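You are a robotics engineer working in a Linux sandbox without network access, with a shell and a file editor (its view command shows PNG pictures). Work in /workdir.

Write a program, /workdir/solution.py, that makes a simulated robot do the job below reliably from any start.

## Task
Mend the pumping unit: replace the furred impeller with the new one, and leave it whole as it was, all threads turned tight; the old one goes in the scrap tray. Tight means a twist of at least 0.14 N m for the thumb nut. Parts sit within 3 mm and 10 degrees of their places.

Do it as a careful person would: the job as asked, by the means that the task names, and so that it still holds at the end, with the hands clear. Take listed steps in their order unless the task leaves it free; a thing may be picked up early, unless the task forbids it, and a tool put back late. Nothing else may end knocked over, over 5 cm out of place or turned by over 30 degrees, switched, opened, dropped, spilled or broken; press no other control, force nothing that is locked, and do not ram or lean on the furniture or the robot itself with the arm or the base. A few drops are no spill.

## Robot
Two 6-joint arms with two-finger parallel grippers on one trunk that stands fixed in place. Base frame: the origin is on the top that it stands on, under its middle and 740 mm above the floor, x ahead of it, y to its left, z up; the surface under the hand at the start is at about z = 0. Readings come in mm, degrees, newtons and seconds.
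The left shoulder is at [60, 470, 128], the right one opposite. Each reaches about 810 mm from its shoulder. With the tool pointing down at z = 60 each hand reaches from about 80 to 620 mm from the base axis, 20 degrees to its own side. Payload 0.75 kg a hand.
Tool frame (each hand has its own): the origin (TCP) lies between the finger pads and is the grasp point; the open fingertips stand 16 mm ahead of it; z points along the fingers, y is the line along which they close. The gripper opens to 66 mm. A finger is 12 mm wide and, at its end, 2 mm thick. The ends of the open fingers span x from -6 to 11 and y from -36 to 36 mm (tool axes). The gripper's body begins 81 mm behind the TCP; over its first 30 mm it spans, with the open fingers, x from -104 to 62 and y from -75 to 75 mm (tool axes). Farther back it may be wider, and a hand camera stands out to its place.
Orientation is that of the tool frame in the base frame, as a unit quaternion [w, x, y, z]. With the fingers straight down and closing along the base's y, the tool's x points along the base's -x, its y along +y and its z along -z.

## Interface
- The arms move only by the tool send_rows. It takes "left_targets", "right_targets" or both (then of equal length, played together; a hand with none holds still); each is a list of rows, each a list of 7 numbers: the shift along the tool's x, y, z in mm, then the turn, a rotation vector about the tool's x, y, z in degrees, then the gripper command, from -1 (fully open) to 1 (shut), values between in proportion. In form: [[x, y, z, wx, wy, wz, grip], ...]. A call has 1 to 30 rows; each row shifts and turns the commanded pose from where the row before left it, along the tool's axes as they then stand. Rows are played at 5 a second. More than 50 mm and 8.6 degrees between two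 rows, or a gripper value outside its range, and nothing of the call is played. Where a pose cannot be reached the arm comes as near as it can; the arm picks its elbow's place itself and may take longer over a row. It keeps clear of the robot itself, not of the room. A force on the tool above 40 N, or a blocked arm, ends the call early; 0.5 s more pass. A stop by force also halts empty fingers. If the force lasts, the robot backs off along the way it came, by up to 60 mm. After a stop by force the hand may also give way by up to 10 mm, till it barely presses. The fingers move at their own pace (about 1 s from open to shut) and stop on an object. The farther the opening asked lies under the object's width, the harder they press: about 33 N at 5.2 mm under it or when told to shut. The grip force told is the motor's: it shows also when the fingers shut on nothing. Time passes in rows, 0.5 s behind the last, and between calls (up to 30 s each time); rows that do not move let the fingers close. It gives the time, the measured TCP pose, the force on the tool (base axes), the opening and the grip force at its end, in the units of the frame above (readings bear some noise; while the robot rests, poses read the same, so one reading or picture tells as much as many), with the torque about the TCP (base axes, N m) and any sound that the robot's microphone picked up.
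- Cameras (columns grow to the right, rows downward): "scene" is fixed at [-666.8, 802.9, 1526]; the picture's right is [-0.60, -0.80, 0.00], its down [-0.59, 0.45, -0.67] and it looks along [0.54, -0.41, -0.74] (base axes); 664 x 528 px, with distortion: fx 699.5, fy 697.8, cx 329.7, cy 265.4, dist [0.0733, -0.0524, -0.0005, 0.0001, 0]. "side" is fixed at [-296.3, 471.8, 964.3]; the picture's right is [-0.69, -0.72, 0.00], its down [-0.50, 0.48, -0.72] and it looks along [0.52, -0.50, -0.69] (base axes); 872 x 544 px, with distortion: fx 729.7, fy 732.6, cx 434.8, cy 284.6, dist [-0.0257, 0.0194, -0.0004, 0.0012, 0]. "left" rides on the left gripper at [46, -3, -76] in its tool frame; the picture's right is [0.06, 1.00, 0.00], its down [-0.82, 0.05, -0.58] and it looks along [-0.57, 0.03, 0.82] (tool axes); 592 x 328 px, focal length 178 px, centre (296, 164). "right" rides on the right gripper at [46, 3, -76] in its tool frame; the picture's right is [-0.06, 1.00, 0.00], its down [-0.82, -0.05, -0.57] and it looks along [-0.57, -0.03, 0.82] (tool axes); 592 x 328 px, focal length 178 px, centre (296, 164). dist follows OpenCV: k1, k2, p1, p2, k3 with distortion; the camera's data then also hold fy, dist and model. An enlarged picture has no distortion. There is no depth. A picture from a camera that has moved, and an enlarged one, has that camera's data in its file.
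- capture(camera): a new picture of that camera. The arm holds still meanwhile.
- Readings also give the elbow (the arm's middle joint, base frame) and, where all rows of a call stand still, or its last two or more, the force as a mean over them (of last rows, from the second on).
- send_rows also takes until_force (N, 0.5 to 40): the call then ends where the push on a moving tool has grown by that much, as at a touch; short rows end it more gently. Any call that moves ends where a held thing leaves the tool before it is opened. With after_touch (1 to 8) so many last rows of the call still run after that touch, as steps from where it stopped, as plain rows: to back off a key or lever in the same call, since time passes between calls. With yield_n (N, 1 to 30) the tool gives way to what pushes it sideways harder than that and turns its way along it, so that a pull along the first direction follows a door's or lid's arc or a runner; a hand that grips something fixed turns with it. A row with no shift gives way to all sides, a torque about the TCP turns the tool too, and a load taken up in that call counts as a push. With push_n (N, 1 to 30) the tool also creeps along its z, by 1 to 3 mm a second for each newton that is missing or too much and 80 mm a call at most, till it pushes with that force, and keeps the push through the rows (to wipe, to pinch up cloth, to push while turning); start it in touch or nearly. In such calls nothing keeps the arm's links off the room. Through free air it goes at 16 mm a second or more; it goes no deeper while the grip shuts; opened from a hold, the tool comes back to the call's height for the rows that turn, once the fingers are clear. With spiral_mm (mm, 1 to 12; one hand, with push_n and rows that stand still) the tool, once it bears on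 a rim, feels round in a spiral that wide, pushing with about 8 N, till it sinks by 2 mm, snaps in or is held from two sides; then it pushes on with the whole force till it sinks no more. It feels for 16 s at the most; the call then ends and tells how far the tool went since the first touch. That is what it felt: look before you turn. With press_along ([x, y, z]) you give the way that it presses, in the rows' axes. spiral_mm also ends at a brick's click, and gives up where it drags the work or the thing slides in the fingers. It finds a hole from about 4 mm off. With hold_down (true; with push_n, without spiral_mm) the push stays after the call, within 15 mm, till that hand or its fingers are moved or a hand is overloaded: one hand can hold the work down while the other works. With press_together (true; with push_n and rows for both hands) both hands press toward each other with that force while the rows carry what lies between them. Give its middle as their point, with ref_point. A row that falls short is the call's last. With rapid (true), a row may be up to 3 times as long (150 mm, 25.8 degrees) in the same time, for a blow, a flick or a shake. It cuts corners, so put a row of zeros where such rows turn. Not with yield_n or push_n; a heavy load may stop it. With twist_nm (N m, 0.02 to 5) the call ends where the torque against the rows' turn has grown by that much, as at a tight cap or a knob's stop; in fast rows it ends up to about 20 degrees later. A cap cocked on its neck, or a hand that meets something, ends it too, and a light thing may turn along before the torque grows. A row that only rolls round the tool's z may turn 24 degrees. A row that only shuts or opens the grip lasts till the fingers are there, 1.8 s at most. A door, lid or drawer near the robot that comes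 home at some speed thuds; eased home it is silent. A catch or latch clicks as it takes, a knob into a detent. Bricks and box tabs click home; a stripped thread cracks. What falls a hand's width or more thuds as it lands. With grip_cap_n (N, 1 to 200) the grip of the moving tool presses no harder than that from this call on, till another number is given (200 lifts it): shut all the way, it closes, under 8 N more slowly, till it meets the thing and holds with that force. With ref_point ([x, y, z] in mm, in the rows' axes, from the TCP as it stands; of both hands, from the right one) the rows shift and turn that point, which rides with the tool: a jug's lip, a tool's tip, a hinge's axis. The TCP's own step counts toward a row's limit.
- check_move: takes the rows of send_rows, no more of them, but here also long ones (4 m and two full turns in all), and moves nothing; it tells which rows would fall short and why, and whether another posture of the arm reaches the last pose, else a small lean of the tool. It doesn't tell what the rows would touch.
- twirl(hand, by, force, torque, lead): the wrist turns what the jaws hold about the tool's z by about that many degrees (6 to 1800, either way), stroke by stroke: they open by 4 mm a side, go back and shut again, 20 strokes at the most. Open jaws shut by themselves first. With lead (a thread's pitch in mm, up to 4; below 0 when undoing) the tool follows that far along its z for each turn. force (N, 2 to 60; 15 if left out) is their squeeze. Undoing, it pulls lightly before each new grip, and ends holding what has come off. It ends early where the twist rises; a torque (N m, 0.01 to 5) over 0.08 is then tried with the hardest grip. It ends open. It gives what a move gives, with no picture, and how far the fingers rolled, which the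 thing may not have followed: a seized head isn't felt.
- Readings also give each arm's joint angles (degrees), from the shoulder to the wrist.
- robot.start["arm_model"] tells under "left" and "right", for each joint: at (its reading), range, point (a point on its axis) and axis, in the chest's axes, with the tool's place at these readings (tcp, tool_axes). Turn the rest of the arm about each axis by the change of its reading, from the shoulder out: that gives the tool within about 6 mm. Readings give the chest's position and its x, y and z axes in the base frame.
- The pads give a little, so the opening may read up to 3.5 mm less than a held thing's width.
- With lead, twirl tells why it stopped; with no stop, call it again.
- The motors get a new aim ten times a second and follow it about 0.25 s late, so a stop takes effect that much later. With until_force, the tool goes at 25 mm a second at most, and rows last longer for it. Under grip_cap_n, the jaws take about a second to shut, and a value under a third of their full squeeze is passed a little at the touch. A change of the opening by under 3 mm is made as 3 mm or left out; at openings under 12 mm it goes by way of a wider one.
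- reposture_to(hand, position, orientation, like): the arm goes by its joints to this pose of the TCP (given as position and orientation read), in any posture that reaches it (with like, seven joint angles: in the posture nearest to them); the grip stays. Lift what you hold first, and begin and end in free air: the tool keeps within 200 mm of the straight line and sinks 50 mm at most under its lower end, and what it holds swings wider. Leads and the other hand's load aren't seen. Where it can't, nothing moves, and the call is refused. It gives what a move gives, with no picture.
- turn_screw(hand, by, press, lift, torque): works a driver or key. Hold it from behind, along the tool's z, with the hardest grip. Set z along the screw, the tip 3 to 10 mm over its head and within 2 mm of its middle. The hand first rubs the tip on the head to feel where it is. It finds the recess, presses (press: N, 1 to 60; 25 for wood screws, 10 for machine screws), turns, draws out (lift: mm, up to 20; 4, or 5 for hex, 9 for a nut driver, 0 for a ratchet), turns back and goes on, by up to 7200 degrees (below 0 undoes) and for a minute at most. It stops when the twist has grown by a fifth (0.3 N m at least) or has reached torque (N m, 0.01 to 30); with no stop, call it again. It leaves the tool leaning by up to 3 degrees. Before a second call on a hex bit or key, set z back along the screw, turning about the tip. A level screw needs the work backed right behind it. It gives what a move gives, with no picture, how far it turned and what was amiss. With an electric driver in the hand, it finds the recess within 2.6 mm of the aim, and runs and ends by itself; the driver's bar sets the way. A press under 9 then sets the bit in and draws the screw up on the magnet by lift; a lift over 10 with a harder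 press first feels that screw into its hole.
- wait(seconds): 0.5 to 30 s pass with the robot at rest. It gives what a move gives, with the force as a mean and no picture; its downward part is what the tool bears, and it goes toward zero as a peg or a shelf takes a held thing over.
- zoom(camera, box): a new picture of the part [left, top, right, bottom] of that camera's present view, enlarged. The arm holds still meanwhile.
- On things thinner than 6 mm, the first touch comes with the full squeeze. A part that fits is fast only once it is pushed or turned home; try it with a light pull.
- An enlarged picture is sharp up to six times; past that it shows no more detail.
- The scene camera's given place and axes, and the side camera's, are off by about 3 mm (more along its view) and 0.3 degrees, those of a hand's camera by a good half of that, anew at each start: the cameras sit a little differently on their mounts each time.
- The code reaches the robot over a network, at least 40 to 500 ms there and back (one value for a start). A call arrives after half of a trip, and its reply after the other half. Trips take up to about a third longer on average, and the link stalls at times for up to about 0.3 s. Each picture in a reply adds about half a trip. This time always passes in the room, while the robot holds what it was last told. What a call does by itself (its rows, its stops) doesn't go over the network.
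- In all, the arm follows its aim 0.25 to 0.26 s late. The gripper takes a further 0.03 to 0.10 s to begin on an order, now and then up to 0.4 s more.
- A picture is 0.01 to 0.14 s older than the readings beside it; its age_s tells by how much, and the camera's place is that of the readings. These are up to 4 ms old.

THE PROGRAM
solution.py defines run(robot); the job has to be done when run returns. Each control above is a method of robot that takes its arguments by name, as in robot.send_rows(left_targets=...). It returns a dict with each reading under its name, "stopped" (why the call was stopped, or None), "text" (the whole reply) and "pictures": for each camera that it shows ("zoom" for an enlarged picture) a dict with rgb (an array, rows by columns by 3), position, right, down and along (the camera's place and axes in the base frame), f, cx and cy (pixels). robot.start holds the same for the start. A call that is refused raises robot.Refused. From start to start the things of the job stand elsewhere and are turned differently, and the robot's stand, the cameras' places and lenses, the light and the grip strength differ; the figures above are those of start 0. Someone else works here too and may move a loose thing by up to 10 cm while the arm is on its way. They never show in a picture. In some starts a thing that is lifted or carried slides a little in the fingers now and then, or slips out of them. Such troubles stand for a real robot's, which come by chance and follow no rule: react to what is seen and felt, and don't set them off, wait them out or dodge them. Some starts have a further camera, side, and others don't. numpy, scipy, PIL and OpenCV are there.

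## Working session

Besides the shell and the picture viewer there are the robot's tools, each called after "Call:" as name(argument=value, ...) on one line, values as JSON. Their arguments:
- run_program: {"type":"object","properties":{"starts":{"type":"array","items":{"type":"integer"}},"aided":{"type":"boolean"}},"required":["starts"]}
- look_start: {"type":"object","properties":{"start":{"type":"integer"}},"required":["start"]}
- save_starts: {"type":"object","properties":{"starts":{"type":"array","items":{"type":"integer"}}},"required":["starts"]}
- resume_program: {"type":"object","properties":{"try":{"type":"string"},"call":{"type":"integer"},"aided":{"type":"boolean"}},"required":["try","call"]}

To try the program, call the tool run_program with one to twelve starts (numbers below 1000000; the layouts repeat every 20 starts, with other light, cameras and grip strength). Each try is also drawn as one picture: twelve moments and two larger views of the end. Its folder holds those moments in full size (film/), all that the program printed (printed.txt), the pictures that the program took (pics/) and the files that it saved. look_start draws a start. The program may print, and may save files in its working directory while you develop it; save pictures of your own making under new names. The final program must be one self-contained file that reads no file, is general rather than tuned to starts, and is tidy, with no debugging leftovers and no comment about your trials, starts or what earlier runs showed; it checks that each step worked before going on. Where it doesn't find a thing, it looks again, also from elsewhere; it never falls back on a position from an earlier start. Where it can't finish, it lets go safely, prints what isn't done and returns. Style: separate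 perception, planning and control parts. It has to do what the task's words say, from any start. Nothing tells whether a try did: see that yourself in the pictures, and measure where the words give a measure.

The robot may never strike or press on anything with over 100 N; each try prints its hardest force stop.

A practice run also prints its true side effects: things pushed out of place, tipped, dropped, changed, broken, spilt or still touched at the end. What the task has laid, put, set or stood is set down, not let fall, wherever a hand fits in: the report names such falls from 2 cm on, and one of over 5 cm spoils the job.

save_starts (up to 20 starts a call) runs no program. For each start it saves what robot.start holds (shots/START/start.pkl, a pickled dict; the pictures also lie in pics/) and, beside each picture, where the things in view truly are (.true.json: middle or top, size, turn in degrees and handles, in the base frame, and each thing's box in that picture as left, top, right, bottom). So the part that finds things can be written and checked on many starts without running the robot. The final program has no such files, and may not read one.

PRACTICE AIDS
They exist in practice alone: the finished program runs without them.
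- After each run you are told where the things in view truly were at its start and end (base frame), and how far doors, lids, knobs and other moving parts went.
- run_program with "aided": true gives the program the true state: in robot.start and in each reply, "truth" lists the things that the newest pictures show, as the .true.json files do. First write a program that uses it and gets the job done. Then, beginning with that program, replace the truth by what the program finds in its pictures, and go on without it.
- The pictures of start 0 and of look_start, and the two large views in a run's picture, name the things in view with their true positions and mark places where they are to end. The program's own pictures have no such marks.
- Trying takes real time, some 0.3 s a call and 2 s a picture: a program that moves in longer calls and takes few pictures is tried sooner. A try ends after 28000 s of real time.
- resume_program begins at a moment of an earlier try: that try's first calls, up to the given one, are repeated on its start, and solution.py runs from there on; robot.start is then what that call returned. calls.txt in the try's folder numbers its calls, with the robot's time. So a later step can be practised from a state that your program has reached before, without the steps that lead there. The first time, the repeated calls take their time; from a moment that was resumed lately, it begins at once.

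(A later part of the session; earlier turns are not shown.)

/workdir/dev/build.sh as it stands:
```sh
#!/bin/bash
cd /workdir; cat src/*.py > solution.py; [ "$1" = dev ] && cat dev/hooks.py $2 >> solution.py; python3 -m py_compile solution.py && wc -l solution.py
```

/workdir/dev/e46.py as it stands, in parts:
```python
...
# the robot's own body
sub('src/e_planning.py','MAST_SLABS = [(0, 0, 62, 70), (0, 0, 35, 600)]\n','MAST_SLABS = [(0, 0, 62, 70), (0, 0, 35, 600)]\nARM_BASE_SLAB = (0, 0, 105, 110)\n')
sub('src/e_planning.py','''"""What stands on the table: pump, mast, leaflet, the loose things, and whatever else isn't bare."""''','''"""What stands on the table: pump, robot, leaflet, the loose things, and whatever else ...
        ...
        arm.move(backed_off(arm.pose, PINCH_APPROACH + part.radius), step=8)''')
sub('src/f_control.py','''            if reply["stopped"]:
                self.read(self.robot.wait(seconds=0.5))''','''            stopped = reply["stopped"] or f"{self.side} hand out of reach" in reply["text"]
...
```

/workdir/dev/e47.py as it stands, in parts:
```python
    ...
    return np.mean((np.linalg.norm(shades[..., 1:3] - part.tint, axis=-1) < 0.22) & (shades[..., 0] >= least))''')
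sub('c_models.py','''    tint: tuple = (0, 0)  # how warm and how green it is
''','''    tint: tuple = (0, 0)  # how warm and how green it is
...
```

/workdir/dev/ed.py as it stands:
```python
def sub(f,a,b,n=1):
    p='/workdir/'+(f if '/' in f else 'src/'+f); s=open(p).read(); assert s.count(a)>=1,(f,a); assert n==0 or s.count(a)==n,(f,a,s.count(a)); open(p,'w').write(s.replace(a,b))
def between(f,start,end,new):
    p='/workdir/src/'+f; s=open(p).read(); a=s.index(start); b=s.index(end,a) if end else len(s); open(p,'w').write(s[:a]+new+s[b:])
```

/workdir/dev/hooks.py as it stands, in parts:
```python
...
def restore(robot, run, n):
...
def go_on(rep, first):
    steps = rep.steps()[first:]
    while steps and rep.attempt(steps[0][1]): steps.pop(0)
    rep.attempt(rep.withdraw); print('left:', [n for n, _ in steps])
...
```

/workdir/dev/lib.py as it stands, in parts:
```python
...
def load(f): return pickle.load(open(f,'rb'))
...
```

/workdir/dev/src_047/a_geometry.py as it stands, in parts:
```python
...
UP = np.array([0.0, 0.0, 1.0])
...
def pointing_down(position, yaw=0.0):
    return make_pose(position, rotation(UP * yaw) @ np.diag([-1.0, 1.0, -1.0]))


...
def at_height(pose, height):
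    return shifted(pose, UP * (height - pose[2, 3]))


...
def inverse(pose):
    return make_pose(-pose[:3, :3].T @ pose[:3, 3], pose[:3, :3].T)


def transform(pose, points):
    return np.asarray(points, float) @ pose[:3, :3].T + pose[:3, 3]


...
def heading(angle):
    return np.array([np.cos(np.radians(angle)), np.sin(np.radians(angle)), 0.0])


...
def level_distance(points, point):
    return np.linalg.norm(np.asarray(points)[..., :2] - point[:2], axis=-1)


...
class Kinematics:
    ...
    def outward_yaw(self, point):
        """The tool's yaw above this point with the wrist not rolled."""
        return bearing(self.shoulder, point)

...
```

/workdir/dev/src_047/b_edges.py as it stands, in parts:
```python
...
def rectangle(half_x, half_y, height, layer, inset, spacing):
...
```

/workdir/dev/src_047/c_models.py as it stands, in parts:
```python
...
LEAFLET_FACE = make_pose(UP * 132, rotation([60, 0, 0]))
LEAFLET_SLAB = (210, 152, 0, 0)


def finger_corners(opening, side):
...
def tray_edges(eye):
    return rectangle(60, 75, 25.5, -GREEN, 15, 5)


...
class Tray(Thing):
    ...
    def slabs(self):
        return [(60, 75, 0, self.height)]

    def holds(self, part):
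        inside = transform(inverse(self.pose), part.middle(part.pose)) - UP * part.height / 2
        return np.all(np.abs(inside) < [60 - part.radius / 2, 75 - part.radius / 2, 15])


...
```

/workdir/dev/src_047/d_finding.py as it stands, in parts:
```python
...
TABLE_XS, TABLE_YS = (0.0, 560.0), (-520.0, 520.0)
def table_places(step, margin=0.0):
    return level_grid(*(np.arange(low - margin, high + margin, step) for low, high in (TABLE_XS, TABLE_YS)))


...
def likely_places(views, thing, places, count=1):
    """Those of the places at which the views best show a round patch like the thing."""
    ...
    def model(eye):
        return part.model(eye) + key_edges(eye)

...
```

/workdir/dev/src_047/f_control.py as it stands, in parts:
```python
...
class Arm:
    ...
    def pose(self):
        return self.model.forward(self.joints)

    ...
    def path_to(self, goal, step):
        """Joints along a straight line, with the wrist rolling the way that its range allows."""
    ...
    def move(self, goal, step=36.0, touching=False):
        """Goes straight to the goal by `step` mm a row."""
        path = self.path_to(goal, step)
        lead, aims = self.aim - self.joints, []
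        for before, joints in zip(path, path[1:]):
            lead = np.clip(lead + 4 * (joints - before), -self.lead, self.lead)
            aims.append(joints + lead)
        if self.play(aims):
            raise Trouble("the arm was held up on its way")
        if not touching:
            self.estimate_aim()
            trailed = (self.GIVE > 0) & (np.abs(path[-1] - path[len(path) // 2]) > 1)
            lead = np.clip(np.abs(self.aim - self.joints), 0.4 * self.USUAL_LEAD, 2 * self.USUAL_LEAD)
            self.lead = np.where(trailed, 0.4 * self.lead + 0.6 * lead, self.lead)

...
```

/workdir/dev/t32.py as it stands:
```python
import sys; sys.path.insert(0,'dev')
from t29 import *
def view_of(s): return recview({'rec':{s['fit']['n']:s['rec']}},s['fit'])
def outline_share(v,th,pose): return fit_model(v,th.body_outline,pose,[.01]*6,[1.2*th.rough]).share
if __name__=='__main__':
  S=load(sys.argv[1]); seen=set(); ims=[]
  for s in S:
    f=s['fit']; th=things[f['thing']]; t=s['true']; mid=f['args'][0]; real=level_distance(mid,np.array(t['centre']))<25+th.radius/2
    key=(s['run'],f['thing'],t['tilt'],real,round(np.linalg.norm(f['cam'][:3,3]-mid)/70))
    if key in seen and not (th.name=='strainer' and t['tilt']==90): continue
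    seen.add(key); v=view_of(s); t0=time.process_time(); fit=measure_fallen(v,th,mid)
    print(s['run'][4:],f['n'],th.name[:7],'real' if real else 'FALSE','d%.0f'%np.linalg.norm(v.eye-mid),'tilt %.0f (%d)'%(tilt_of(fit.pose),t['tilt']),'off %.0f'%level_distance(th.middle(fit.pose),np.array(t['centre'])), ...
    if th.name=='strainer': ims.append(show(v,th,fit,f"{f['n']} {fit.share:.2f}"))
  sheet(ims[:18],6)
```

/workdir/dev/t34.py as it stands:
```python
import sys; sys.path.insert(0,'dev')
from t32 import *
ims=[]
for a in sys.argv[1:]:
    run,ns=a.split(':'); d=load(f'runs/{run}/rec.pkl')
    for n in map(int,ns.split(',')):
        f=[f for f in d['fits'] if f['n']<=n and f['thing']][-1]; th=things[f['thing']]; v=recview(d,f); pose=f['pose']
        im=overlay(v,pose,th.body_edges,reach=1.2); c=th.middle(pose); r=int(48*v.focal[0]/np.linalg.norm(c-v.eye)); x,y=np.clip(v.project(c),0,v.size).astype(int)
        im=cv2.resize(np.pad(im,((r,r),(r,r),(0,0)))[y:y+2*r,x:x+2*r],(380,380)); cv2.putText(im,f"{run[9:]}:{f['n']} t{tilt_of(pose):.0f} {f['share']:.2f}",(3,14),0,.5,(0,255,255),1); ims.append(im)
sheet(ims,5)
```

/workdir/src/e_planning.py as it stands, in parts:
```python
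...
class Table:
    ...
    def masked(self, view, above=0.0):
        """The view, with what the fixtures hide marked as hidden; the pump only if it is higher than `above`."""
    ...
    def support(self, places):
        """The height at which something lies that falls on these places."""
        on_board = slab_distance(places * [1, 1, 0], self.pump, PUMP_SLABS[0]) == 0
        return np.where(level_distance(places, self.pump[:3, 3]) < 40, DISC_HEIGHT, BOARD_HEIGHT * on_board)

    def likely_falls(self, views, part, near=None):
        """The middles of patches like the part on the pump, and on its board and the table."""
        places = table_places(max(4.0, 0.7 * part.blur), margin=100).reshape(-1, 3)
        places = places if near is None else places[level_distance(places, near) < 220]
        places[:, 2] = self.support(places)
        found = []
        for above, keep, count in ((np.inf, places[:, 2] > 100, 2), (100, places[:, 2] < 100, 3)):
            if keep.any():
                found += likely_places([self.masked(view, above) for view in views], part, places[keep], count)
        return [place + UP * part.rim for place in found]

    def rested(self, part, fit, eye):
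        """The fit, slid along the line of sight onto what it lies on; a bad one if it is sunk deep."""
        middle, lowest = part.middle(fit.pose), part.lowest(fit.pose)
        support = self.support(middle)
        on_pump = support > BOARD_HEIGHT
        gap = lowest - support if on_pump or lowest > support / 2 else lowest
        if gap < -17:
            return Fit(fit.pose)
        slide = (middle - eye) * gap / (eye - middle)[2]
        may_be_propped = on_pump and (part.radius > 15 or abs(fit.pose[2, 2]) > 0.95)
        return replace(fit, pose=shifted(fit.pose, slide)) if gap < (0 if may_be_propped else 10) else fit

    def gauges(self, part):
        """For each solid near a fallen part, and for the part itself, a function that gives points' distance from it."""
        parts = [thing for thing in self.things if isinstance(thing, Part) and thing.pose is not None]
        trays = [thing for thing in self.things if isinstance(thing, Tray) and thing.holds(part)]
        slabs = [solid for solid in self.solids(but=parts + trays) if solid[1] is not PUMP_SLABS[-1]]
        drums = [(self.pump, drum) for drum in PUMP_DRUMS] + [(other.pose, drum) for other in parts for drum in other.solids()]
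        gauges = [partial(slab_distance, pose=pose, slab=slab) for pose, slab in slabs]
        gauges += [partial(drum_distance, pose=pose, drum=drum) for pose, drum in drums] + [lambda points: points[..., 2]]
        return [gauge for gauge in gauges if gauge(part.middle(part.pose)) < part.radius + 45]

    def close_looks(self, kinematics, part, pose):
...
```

View /workdir/runs/047_start12/film.png

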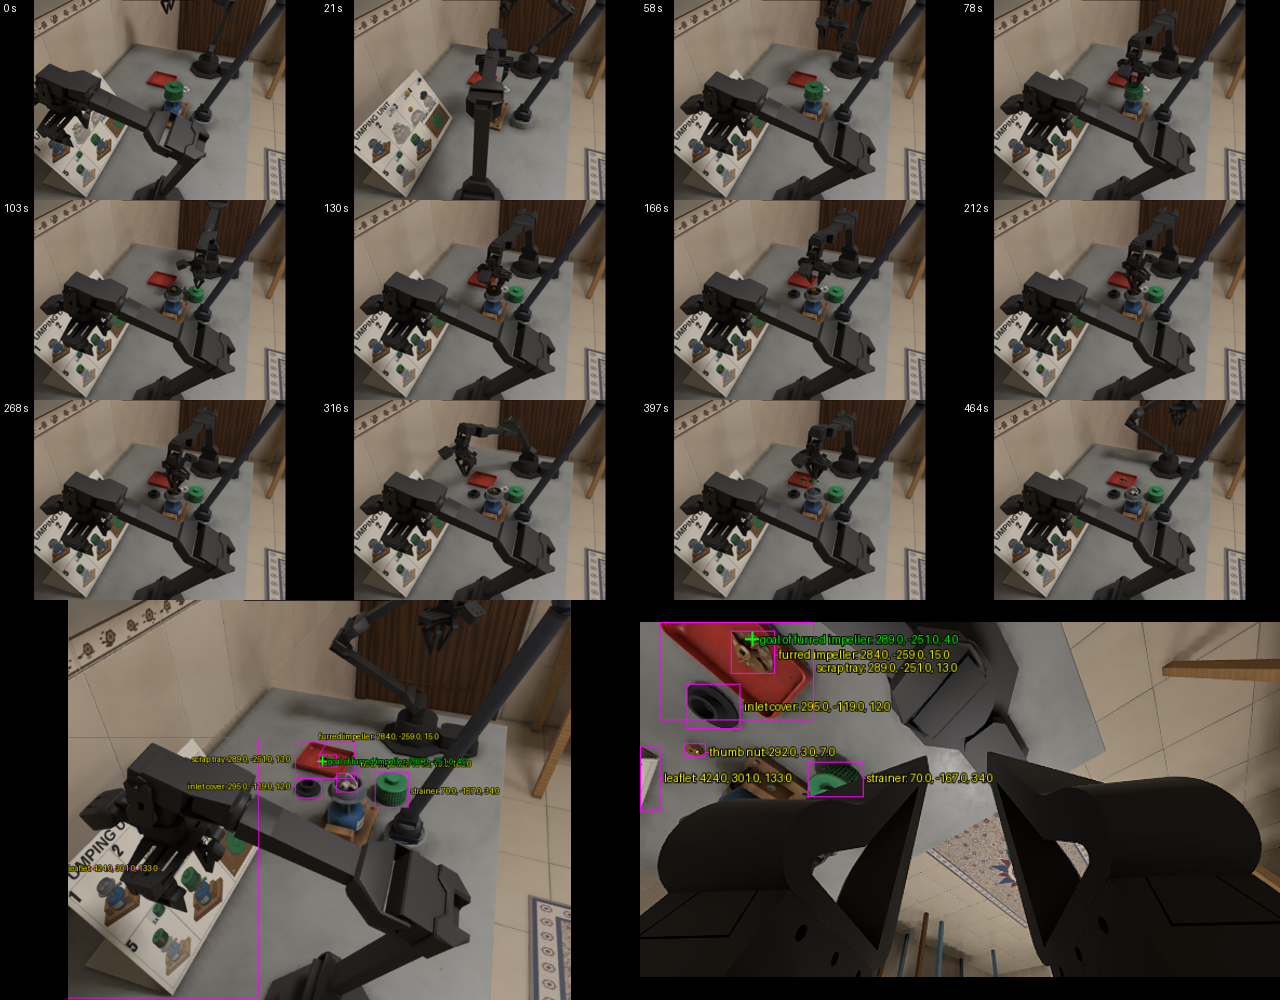

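```bash
cd /workdir; cat > dev/e48.py <<'E'
import sys; sys.path.insert(0,'dev')
from ed import *
sub('f_control.py','''        """Goes straight to the goal by `step` mm a row."""
        path = self.path_to(goal, step)
''','''        """Goes to the goal by `step` mm a row: straight, unless the arm's own base is in the way."""
        start, end = (self.model.outward_yaw(pose[:3, 3]) for pose in (self.pose, goal))
        if abs(end - start) > 100:
            between = self.model.shoulder + heading((start + end) / 2) * 250
            self.move(at_height(pointing_down(between, (start + end) / 2), max(self.pose[2, 3], goal[2, 3])))
        path = self.path_to(goal, step)
''')
between('e_planning.py','    def likely_falls(','    def rested(','''    def likely_falls(self, views, part, near=None):
        """The middles of patches like the part on the pump's board and the table; and places on the pump, if it is near."""
        def patches(places, above, count):
            return likely_places([self.masked(view, above) for view in views], part, places, count)

        places = table_places(max(4.0, 0.7 * part.blur), margin=100).reshape(-1, 3)
        places = places[level_distance(places, near) < 220 if near is not None else np.abs(places[:, 1]) < TABLE_YS[1]]
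        places[:, 2] = self.support(places)
        high, found = places[:, 2] > 100, []
        if high.any():
            found = patches(places[high], np.inf, 2) or [places[high].mean(0) + UP * part.height / 2]
        return [place + UP * part.rim for place in found + patches(places[~high], 100, 3)]

''')
E
python3 dev/e48.py; cat dev/x3.py; python3 - <<'E'
import pickle
d=pickle.load(open('/workdir/runs/047_start12/rec.pkl','rb')); print({k:v['label'] for k,v in d['snaps'].items() if k>200})
E
```

```text
def _run(robot):
    p = robot.start['left_position']
    run, n = ('039_start62', 131) if p[0] > 206 else ('039_start71', 129)
    rep = restore(robot, run, n)
    for a in rep.bench.arms: a.span = 0.0
    go_on(rep, 3)
{210: 'enter new impeller', 217: 'trace new impeller', 236: 'trace new impeller', 239: 'trace new impeller', 241: 'trace new impeller'}
```

```bash
cd /workdir; cat > dev/x3.py <<'E'
def _run(robot):
    rep = restore(robot, '047_start12', 217)
    go_on(rep, 5)
E
dev/build.sh dev dev/x3.py
```

```text
2256 solution.py
```

Call:
resume_program(try="047_start12", call=217, aided=true)

```text
start 12: the program ran to its end; ended at 1772 s after 563 calls; force stops 0; side effects: none; picture: runs/048_start12/film.png
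truly, at the start (base frame, mm): new impeller middle [140.0, -221.0, 11.0], turned -125.0 degrees; inlet cover middle [150.0, 0.0, 166.0], turned -90.0 degrees; strainer middle [150.0, 0.0, 168.0], turned -90.0 degrees; scrap top [289.0, -251.0, 4.0], turned -94.0 degrees; leaflet middle [424.0, 301.0, 133.0], turned -89.0 degrees; scrap tray middle [289.0, -251.0, 13.0], turned -94.0 degrees
truly, at the end (base frame, mm): new impeller middle [151.0, 19.0, 166.0], turned 164.0 degrees; thumb nut middle [292.0, 3.0, 7.0], turned 115.0 degrees; inlet cover middle [295.0, -119.0, 12.0], turned -118.0 degrees; strainer middle [70.0, -167.0, 34.0], turned -150.0 degrees; furred impeller middle [284.0, -259.0, 15.0], turned -90.0 degrees; scrap top [289.0, -251.0, 4.0], turned -94.0 degrees; leaflet middle [424.0, 301.0, 133.0], turned -89.0 degrees; scrap tray middle [289.0, -251.0, 13.0], turned -94.0 degrees
Trouble: the new impeller is nowhere to be seen.
Trouble: the new impeller is nowhere to be seen.
Trouble: the new impeller is nowhere to be seen.
Trouble: the new impeller is nowhere to be seen.
Trouble: the new impeller is nowhere to be seen.
left: ['fit the new impeller', 'screw the thumb nut tight', 'put on the inlet cover', 'put on the strainer']
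calls 780 sim 1772.2 real 1773 cpu 563
```

```bash
cd /workdir; dev/L 048_start12 217 290 'move \|examine' | grep -v 'look_for' | head -30; python3 dev/t34.py 048_start12:223,225,240,244
```

```text
 217 404.4 resumed at trace new impeller
 217 404.4 refit new impeller
 217 404.4 inspect new impeller
 218 404.4 * pump top off by [-0.1 -1.2 -0.1] y-0.6 t0.2> 0.83/178
 219 404.4 * measure_on_pump new impeller <143.4 3.1 142.0 y-90.1 t0.0> -> <143.4 3.2 159.9 y-90.1 t0.4> 0.21/17 TRUE [151.0, 19.0] z135.0 y164.0 t90
 219 404.4 recover new impeller
 219 404.4 find new impeller
 222 409.4 likely_falls [144. -20. 147.8]
 223 409.4 * measure_fallen new impeller <144.0 -20.0 137.3 y-0.0 t0.0> -> <127.2 -20.2 159.8 y-11.2 t52.9> 0.48/64 TRUE [151.0, 19.0] z135.0 y164.0 t
 223 409.4 fixed_views
 225 409.4 likely_falls [172. -16. 147.8] [116. 32. 147.8] [ 464. -484. 3.] [ 444. -456. 3.] [ 424. -424. 3.]
 227 422.7 likely_falls 
 229 424.8 likely_falls [ 320. -288. 3.]
 230 424.8 * measure_fallen new impeller <320.0 -288.0 -7.5 y-0.0 t0.0> -> <320.0 -288.0 -7.5 y-0.0 t0.0> 0.00/0 TRUE [151.0, 19.0] z135.0 y164.0 t90
 232 427.1 likely_falls [ 320. -288. 3.] [ 328. -228. 3.]
 233 427.1 * measure_fallen new impeller <320.0 -288.0 -7.5 y-0.0 t0.0> -> <320.0 -288.0 -7.5 y-0.0 t0.0> 0.00/0 TRUE [151.0, 19.0] z135.0 y164.0 t90
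 234 427.1 * measure_fallen new impeller <328.0 -228.0 -7.5 y-0.0 t0.0> -> <328.0 -228.0 -7.5 y-0.0 t0.0> 0.00/0 TRUE [151.0, 19.0] z135.0 y164.0 t90
 236 431.9 likely_falls [140. -24. 147.8]
 237 431.9 * measure_fallen new impeller <140.0 -24.0 137.3 y-0.0 t0.0> -> <129.5 -24.5 168.3 y172.4 t141.4> 0.58/53 TRUE [151.0, 19.0] z135.0 y164.0 
 239 443.4 * measure_fallen new impeller <129.5 -24.5 168.3 y172.4 t141.4> -> <129.5 -24.5 168.3 y172.4 t141.4> 0.00/0 TRUE [151.0, 19.0] z135.0 y164.
 241 453.7 likely_falls [143.9 -16.8 158.3] [ 124. -116. 3.] [ 288. -164. 3.] [ 248. -216. 3.]
 242 453.7 * measure_fallen new impeller <143.9 -16.8 147.8 y-0.0 t0.0> -> <143.9 -16.8 147.8 y-0.0 t0.0> 0.00/0 TRUE [151.0, 19.0] z135.0 y164.0 t90
 243 453.7 * measure_fallen new impeller <124.0 -116.0 -7.5 y-0.0 t0.0> -> <124.0 -116.0 -7.5 y-0.0 t0.0> 0.00/0 TRUE [151.0, 19.0] z135.0 y164.0 t90
 244 453.7 * measure_fallen new impeller <288.0 -164.0 -7.5 y-0.0 t0.0> -> <293.6 -179.6 0.6 y176.9 t115.7> 0.38/30 TRUE [151.0, 19.0] z135.0 y164.0 t
 245 453.7 * measure_fallen new impeller <248.0 -216.0 -7.5 y-0.0 t0.0> -> <248.0 -216.0 -7.5 y-0.0 t0.0> 0.00/0 TRUE [151.0, 19.0] z135.0 y164.0 t90
 249 469.9 likely_falls [124. 16. 147.8] [136. 40. 147.8] [164. 76. 20.7]
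 250 469.9 * measure_fallen new impeller <124.0 16.0 137.3 y-0.0 t0.0> -> <122.4 27.2 147.2 y4.2 t28.8> 0.52/68 TRUE [151.0, 19.0] z135.0 y164.0 t90
 251 469.9 * measure_fallen new impeller <136.0 40.0 137.3 y-0.0 t0.0> -> <139.2 51.0 143.4 y0.1 t25.6> 0.66/79 TRUE [151.0, 19.0] z135.0 y164.0 t90
 252 469.9 * measure_fallen new impeller <164.0 76.0 10.2 y-0.0 t0.0> -> <164.0 76.0 10.2 y-0.0 t0.0> 0.00/0 TRUE [151.0, 19.0] z135.0 y164.0 t90
 254 485.4 * measure_fallen new impeller <139.2 51.0 143.4 y0.1 t25.6> -> <139.8 41.1 169.5 y0.1 t11.8> 0.66/75 TRUE [151.0, 19.0] z135.0 y164.0 t90
```

View /workdir/pics/m.png

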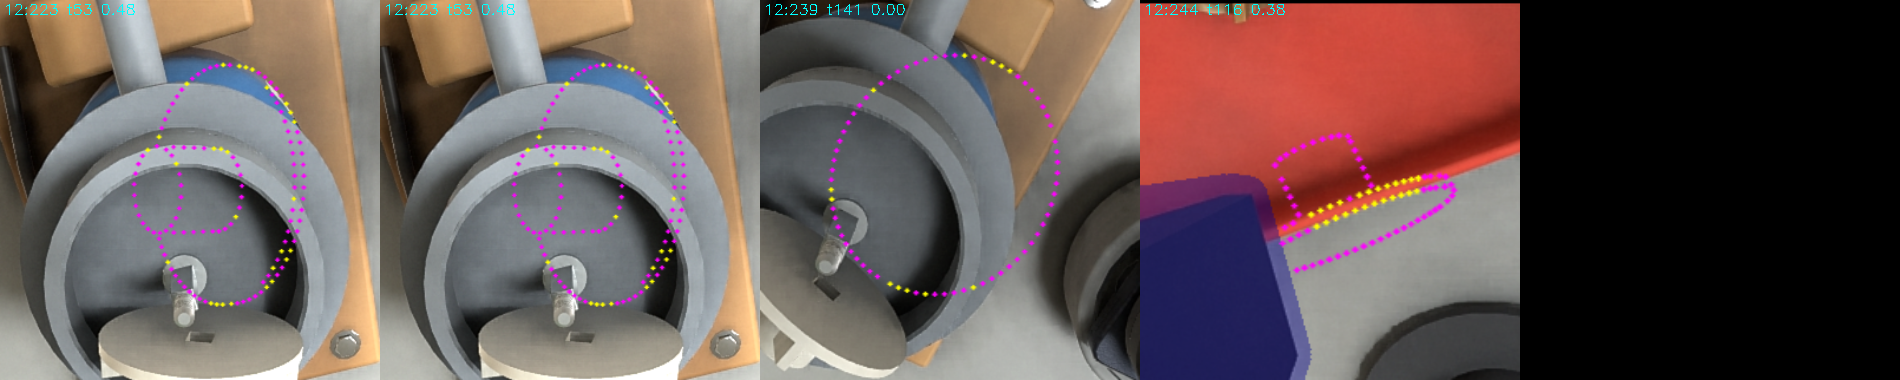

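```bash
cd /workdir; python3 - <<'E'
import pickle,sys
sys.path.insert(0,'dev')
from ed import *
between('e_planning.py','    def likely_falls(','    def rested(','''    def likely_falls(self, views, part, near=None):
        """The middles of patches like the part on the pump, and on its board and the table."""
        places = table_places(max(4.0, 0.7 * part.blur), margin=100).reshape(-1, 3)
        places = places[np.abs(places[:, 1]) < TABLE_YS[1] if near is None else level_distance(places, near) < 220]
        places[:, 2] = self.support(places)
        found = []
        for above, keep, count in ((np.inf, places[:, 2] > 100, 2), (100, places[:, 2] < 100, 3)):
            if keep.any():
                found += likely_places([self.masked(view, above) for view in views], part, places[keep], count)
        return [place + UP * part.rim for place in found]

''')
d=pickle.load(open('runs/046_start7/rec.pkl','rb')); last=None
for i,(n,k,r) in enumerate(d['rec']):
    for t in r.get('truth',[]):
        if t['name']=='scrap tray' and r['pictures'] and t['centre']!=last: print(i,t['centre'],t['yaw'],t['tilt']); last=t['centre']
E
dev/L 046_start7 660 700 'examine' | grep -v ' 0.00/0' | head -50
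```

```text
0 [375.0, -221.0, 13.0] -110.0 0
688 [65.0, -149.0, 13.0] -142.0 0
751 [65.0, -150.0, 13.0] -142.0 0
 660 1583.3 * measure_fallen furred impeller <317.7 150.4 43.7 y-69.1 t89.7> -> <330.6 143.0 61.2 y177.6 t103.9> 0.51/52 TRUE [401.0, -267.0] z-7.0 y-
 661 1593.8 move l err [ 0.4 -1.5 -0.1 -0.1 -0.1 0. ] at <320.6 140.6 304.9 y-120.2 t179.9> F[-7.5 9.6 -8.8] tw 0.03 o 65.9 q6 61 
 662 1599.8 move l err [-1.2 1.6 -0.6 -1. -0.8 -0.3] at <228.8 471.6 329.4 y-0.3 t178.7> F[ 5.5 -0.2 4.4] tw -0.00 o 65.9 q6 -5 
 662 1599.8 look_for_fallen right furred impeller [ 416. -284. 3.]
 663 1602.6 move r err [ 0.6 -0.3 -3.3 -0.5 0.3 -0.1] at <390.0 -298.2 301.7 y27.6 t179.4> F[-7.5 -4.7 -6.9] tw -0.01 o 65.9 q6 0 
 664 1602.6 likely_falls [ 404. -264. 3.]
 665 1602.6 * measure_fallen furred impeller <404.0 -264.0 -7.5 y-0.0 t0.0> -> <398.0 -263.9 31.8 y178.6 t154.6> 0.95/88 TRUE [401.0, -267.0] z-7.0 y-
 666 1612.7 move r err [-0.3 2.4 3.3 -0.3 -0. 0.4] at <396.1 -263.6 234.3 y30.4 t179.7> F[1.6 1. 3.8] tw -0.02 o 65.9 q6 2 
 667 1614.9 move r err [-1.4 1.2 -3. 0.2 -0.1 -0.1] at <395.0 -264.8 98.8 y29.9 t179.7> F[-0.2 0.5 2.4] tw -0.04 o 65.9 q6 2 
 668 1614.9 * measure_fallen furred impeller <399.2 -262.5 22.3 y178.6 t154.6> -> <398.5 -263.9 31.0 y61.0 t154.6> 0.93/86 TRUE [401.0, -267.0] z-7.0 
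 668 1614.9 turn_up furred impeller
 668 1614.9 best_pinch None
 668 1614.9 best_pinch <396.5 -272.2 25.2 y-116.5 t134.3> w52 slant 110
 668 1614.9 pinch right furred impeller <396.5 -272.2 25.2 y-116.5 t134.3> 52.00
 670 1630.4 move r err [ 0.2 -0.2 1.1 0.3 -0.3 0.2] at <395.1 -265.5 232.1 y30.0 t179.6> F[-0.3 0.4 -4.6] tw 0.00 o 61.0 q6 2 
 671 1636.3 move r err [ 0.1 -0.7 2.9 -0. 0. -0. ] at <386.7 -299.8 233.9 y-119.3 t180.0> F[8.8 4.8 3.6] tw -0.00 o 61.0 q6 147 
 672 1641.0 move r err [ 2.3 0.2 0.1 0.2 -0. -0.3] at <388.9 -298.9 53.2 y-116.8 t134.1> F[1.2 1.3 2.8] tw 0.05 o 61.0 q6 68 
 673 1641.0 * refit <400.4 -262.1 31.8 y60.7 t155.0> 0.99/92 moved [-0.6 0.8 9.5]
 674 1644.0 move r err [ 1.5 1.1 6.9 0.6 -0.8 -0.1] at <393.1 -279.1 46.1 y-116.5 t133.4> F[-5.3 -2.3 7.7] tw 0.18 o 60.9 q6 65 
 675 1646.9 move r err [ 1.5 0.5 -0.5 -0. -0.3 0. ] at <398.1 -266.3 24.7 y-116.5 t134.2> F[-5.5 -2.5 2.9] tw -0.01 o 61.0 q6 61 
 676 1648.4 settle r err [-0.1 -0.5 -0.7 0.2 0.3 -0. ] at <396.5 -267.4 24.5 y-116.6 t134.1> F[ 1.4 1.2 -1.5] tw 0.08 o 61.0 q6 62 
 677 1650.2 move r err [ 0.3 -0.2 -0.7 -0.1 0.2 0.1] at <397.6 -265.0 22.4 y-116.5 t134.4> F[-6. -2.6 2.3] tw -0.07 o 61.0 q6 62 
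 679 1657.1 shut r 200.00 at <398.7 -264.4 22.4 y-116.4 t134.4> F[-2.4 -1.5 2.4] tw 0.14 o 52.4 q6 61 
 680 1659.8 move r err [ 0.3 0.2 -0.4 0.1 -0.3 0. ] at <399.0 -264.2 52.0 y-116.3 t134.2> F[ 0.7 0. -6.7] tw 0.06 o 52.4 q6 71 
 680 1659.8 lay_down right
 680 1659.8 best_righting <178.2 -156.5 29.2 y-165.0 t120.0> part <172.8 -157.9 19.9 y16.7 t50.0>
 681 1668.3 move r err [ 3.8 0.2 -2.5 -0.3 0.2 0.1] at <402.8 -264.0 247.3 y-118.7 t179.7> F[-7.9 -5.4 -6.5] tw 0.02 o 52.2 q6 150 
 683 1679.6 move r err [-2.8 -0.4 0.8 -0.6 -0.3 -0.5] at <175.3 -156.9 250.7 y-165.5 t179.3> F[-1.4 -5.4 -5.6] tw 0.01 o 51.9 q6 -124 
 684 1683.1 move raised Trouble('the furred impeller slipped out of the fingers')
 684 1683.1 lay_down raised Trouble('the furred impeller slipped out of the fingers')
 684 1683.1 turn_up raised Trouble('the furred impeller slipped out of the fingers')
 684 1683.1 recover raised Trouble('the furred impeller slipped out of the fingers')
 684 1683.1 clear_hands
 685 1687.8 move r err [-0.4 -0.5 0.5 -0.3 0.2 -0.2] at <176.8 -155.5 245.5 y-164.5 t179.6> F[ 0.6 0.6 -3.8] tw -0.00 o 0.0 q6 -126 
 685 1687.8 recover furred impeller
 685 1687.8 find furred impeller
 685 1687.8 look_for_fallen right furred impeller [ 164. -158.7 0. ]
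 687 1694.5 move r err [ 0.3 -0.8 1.6 0.5 -0.2 0.2] at <154.6 -188.0 306.6 y71.3 t179.5> F[ 0.7 0.4 -4.6] tw 0.01 o 65.7 q6 0 
 688 1694.5 likely_falls [208. -76. 3.] [336. -28. 20.7] [252. -32. 20.7]
 689 1694.5 * measure_fallen furred impeller <208.0 -76.0 -7.5 y-0.0 t0.0> -> <203.7 -81.2 20.6 y44.2 t135.8> 1.00/95 TRUE [215.0, -80.0] z-19.0 y-75.
 690 1694.5 * measure_fallen furred impeller <336.0 -28.0 10.2 y-0.0 t0.0> -> <323.0 -50.5 29.4 y58.6 t85.7> 0.50/52 TRUE [215.0, -80.0] z-19.0 y-75.0
 691 1694.5 * measure_fallen furred impeller <252.0 -32.0 10.2 y-0.0 t0.0> -> <245.5 -28.7 11.5 y-3.2 t37.4> 0.41/55 TRUE [215.0, -80.0] z-19.0 y-75.0
 692 1722.2 move r err [-1.3 1.2 2. -0.2 0.1 0.1] at <209.5 -81.5 233.0 y90.1 t179.8> F[-3.7 -8.3 -4. ] tw -0.04 o 65.7 q6 -21 
 693 1724.4 move r err [ 2.8 -0.5 -0.9 -0. -0.1 -0.4] at <213.6 -83.2 101.4 y89.6 t179.9> F[0.5 2. 3.3] tw -0.00 o 65.7 q6 -21 
 694 1724.4 * measure_fallen furred impeller <203.6 -81.3 20.9 y44.2 t135.8> -> <203.1 -80.1 22.7 y44.2 t135.9> 0.98/94 TRUE [215.0, -80.0] z-19.0 y-7
 694 1724.4 turn_up furred impeller
 694 1724.4 best_pinch <208.8 -80.6 29.4 y-10.9 t174.1> w52 slant 130
 695 1737.2 move r err [ 1.2 -0.5 0.1 0.2 -0.1 0.2] at <214.8 -83.7 305.1 y89.8 t179.7> F[ -4.5 -10.1 -7.4] tw 0.00 o 65.7 q6 -22 
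 696 1742.3 move r err [-2.7 -4.2 0.2 1.5 -0.8 0. ] at <227.3 -474.2 330.2 y0.0 t178.3> F[ 0.5 0.6 -5. ] tw -0.01 o 65.7 q6 -1 
 696 1742.3 pinch left furred impeller <208.8 -80.6 29.4 y-10.9 t174.1> 52.00
```

```bash
cd /workdir; cat > dev/e49.py <<'E'
import sys; sys.path.insert(0,'dev')
from ed import *
sub('c_models.py','LEAFLET_SLAB = (210, 152, 0, 0)\n','LEAFLET_SLAB = (210, 152, 0, 0)\nTRAY_HALF = np.array([60.0, 75.0])\n')
sub('c_models.py','rectangle(60, 75, 25.5','rectangle(*TRAY_HALF, 25.5')
sub('c_models.py','return [(60, 75, 0, self.height)]','return [(*TRAY_HALF, 0, self.height)]')
sub('c_models.py','''        return np.all(np.abs(inside) < [60 - part.radius / 2, 75 - part.radius / 2, 15])
''','''        return np.all(np.abs(inside) < [*(TRAY_HALF - part.radius / 2), 15])

    def wall_distance(self, points):
        """For points inside."""
        local = transform(inverse(self.pose), points)
        level = np.min(TRAY_HALF - 6 - np.abs(local[..., :2]), axis=-1)
        return np.hypot(np.maximum(level, 0), np.maximum(local[..., 2] - self.height, 0))
''')
sub('e_planning.py','''        gauges += [partial(drum_distance, pose=pose, drum=drum) for pose, drum in drums] + [lambda points: points[..., 2]]
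''','''        gauges += [partial(drum_distance, pose=pose, drum=drum) for pose, drum in drums]
        gauges += [tray.wall_distance for tray in trays] + [lambda points: points[..., 2]]
''')
E
python3 dev/e49.py; awk 'length>120 {print FILENAME":"FNR": "length": "$0}' src/*.py
```

```text
src/b_edges.py:204: 134:             own.append(line(foot + UP * bottom, foot + UP * top, colour, int((top - bottom) / spacing * level / np.linalg.norm(eye))))
src/c_models.py:31: 121:     points = [[-1.1, 0, 0] + back * [-0.44, 0, -1], [8.85, 0, 0] + back * [0.25, 0, -1], [3.8, 0, 0] + back * [0, 0, -1]]
src/c_models.py:32: 123:     points = np.vstack(points + [inner + [0, 2, 0] + back * [0, 0.2, 0] for inner in points]) + [0, opening / 2, FINGERTIP]
src/c_models.py:230: 122:         """For each way to turn the fingers: the width between them, their poses in its frame, and how well these hold."""
src/c_models.py:231: 132:         shifts = np.array(list(itertools.product((-3, 0, 3), (-2.5, 0, 2.5), (-8, -6, -4.5, -3, 0, 2, 4, 6)))) - [3.8, 0, FINGERTIP]
src/c_models.py:234: 129:             wall = np.vstack([circle(width / 2, z, LIGHT, 24).points for z in np.linspace(-0.5, 0.5, 5) * (top - bottom)]) @ turn
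src/c_models.py:237: 132:             holds = np.min([covered[:, side * wall[:, 1] > reach - 0.3].max(1) for side in (1, -1)], 0) - 0.2 * np.abs(shifts[:, 1])
src/d_finding.py:44: 129:     fit = best_fit(fit_model(view, partial(finger_edges, opening), make_pose(shift), [3, 3, 3, 0.01, 0.01, 0.01], [5, 3, 1.5, 1])
src/d_finding.py:55: 122:     return best_fit(fit_model(view, whole_pump_edges, start, [8, 8, 6, 4, 4, 4], [7, 4, 2, 1], plate) for start in starts)
src/d_finding.py:118: 134:     fit = best_fit(fit_model(view, part.model, guess, [0.3, 0.3, 3, 1, 1, 0.01], [2, 1.2, 0.7], part.height / 2) for guess in guesses)
src/d_finding.py:132: 139:     return fit_model(view, part.body_edges, guess, [2 * reach] * 3 + [10, 10, 0.01], np.array([3.5, 2, 1.2]) * part.rough, part.height / 2)
src/d_finding.py:137: 141:     outlines = [fit_model(view, part.body_outline, guess, [2 * reach] * 3 + [turn, turn, 0.01], np.geomspace(reach, 1.5, 3), part.height / 2)
src/d_finding.py:171: 128:     fits = [fit for start in (guess, placed(np.eye(3)), placed(rotation([180, 0, 0]))) for fit in fits_round(view, part, start)]
src/d_finding.py:189: 123:     rings = np.array([circle(radius, nut.height * (sight < 90), LIGHT, 120).points for radius in np.linspace(6.5, 8.7, 8)])
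src/e_planning.py:44: 130:             balls += [(3, side * (opening / 2 + out), z, radius) for out, z, radius in ((4, 10, 8), (10, -20, 18), (12, -55, 22))]
src/e_planning.py:72: 134:         self.robot = [(np.eye(4), slab) for slab in MAST_SLABS] + [(upright(place * [1, 1, 0]), ARM_BASE_SLAB) for place in shoulders]
src/e_planning.py:147: 121:         cost = (level_distance(places, self.pump[:3, 3]) + 0.8 * reach.max(0) + 3 * np.maximum(0, nearest - reach.min(0))
src/e_planning.py:187: 121:         """For each solid near a fallen part, and for the part itself, a function that gives points' distance from it."""
src/e_planning.py:191: 127:         drums = [(self.pump, drum) for drum in PUMP_DRUMS] + [(other.pose, drum) for other in parts for drum in other.solids()]
src/e_planning.py:214: 126:             if joints is None or kinematics.spare_reach(pose) < 9 or joints[2] > 146 or joints[4] < 15 or abs(joints[3]) > 85:
src/e_planning.py:235: 125:                 merit -= 0.2 * (lean_of(tools[0]) + min(skew, 90 - skew)) + 20 * abs(tools[0, 2, 1]) + righting * awkwardness
src/f_control.py:46: 129:         self.joints = self.nominal.solve(make_pose(reading("position"), turn), self.nominal.joints_from(reading("joint angles")))
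src/f_control.py:72: 127:         moment = self.torque - np.cross(self.nominal.forward(self.joints)[:3, 2] * self.nominal.hand_length / 1000, self.force)
src/g_job.py:81: 126:         for stand_off, height, farthest in ((170, 330, 450), (90, 290, 480), (30, 255, 490), (130, 270, 470), (60, 310, 460)):
src/g_job.py:496: 127:             arm = bench.pick_up_anyhow(old, sorted(bench.arms, key=lambda arm: level_distance(tray.place, arm.model.shoulder)))
```

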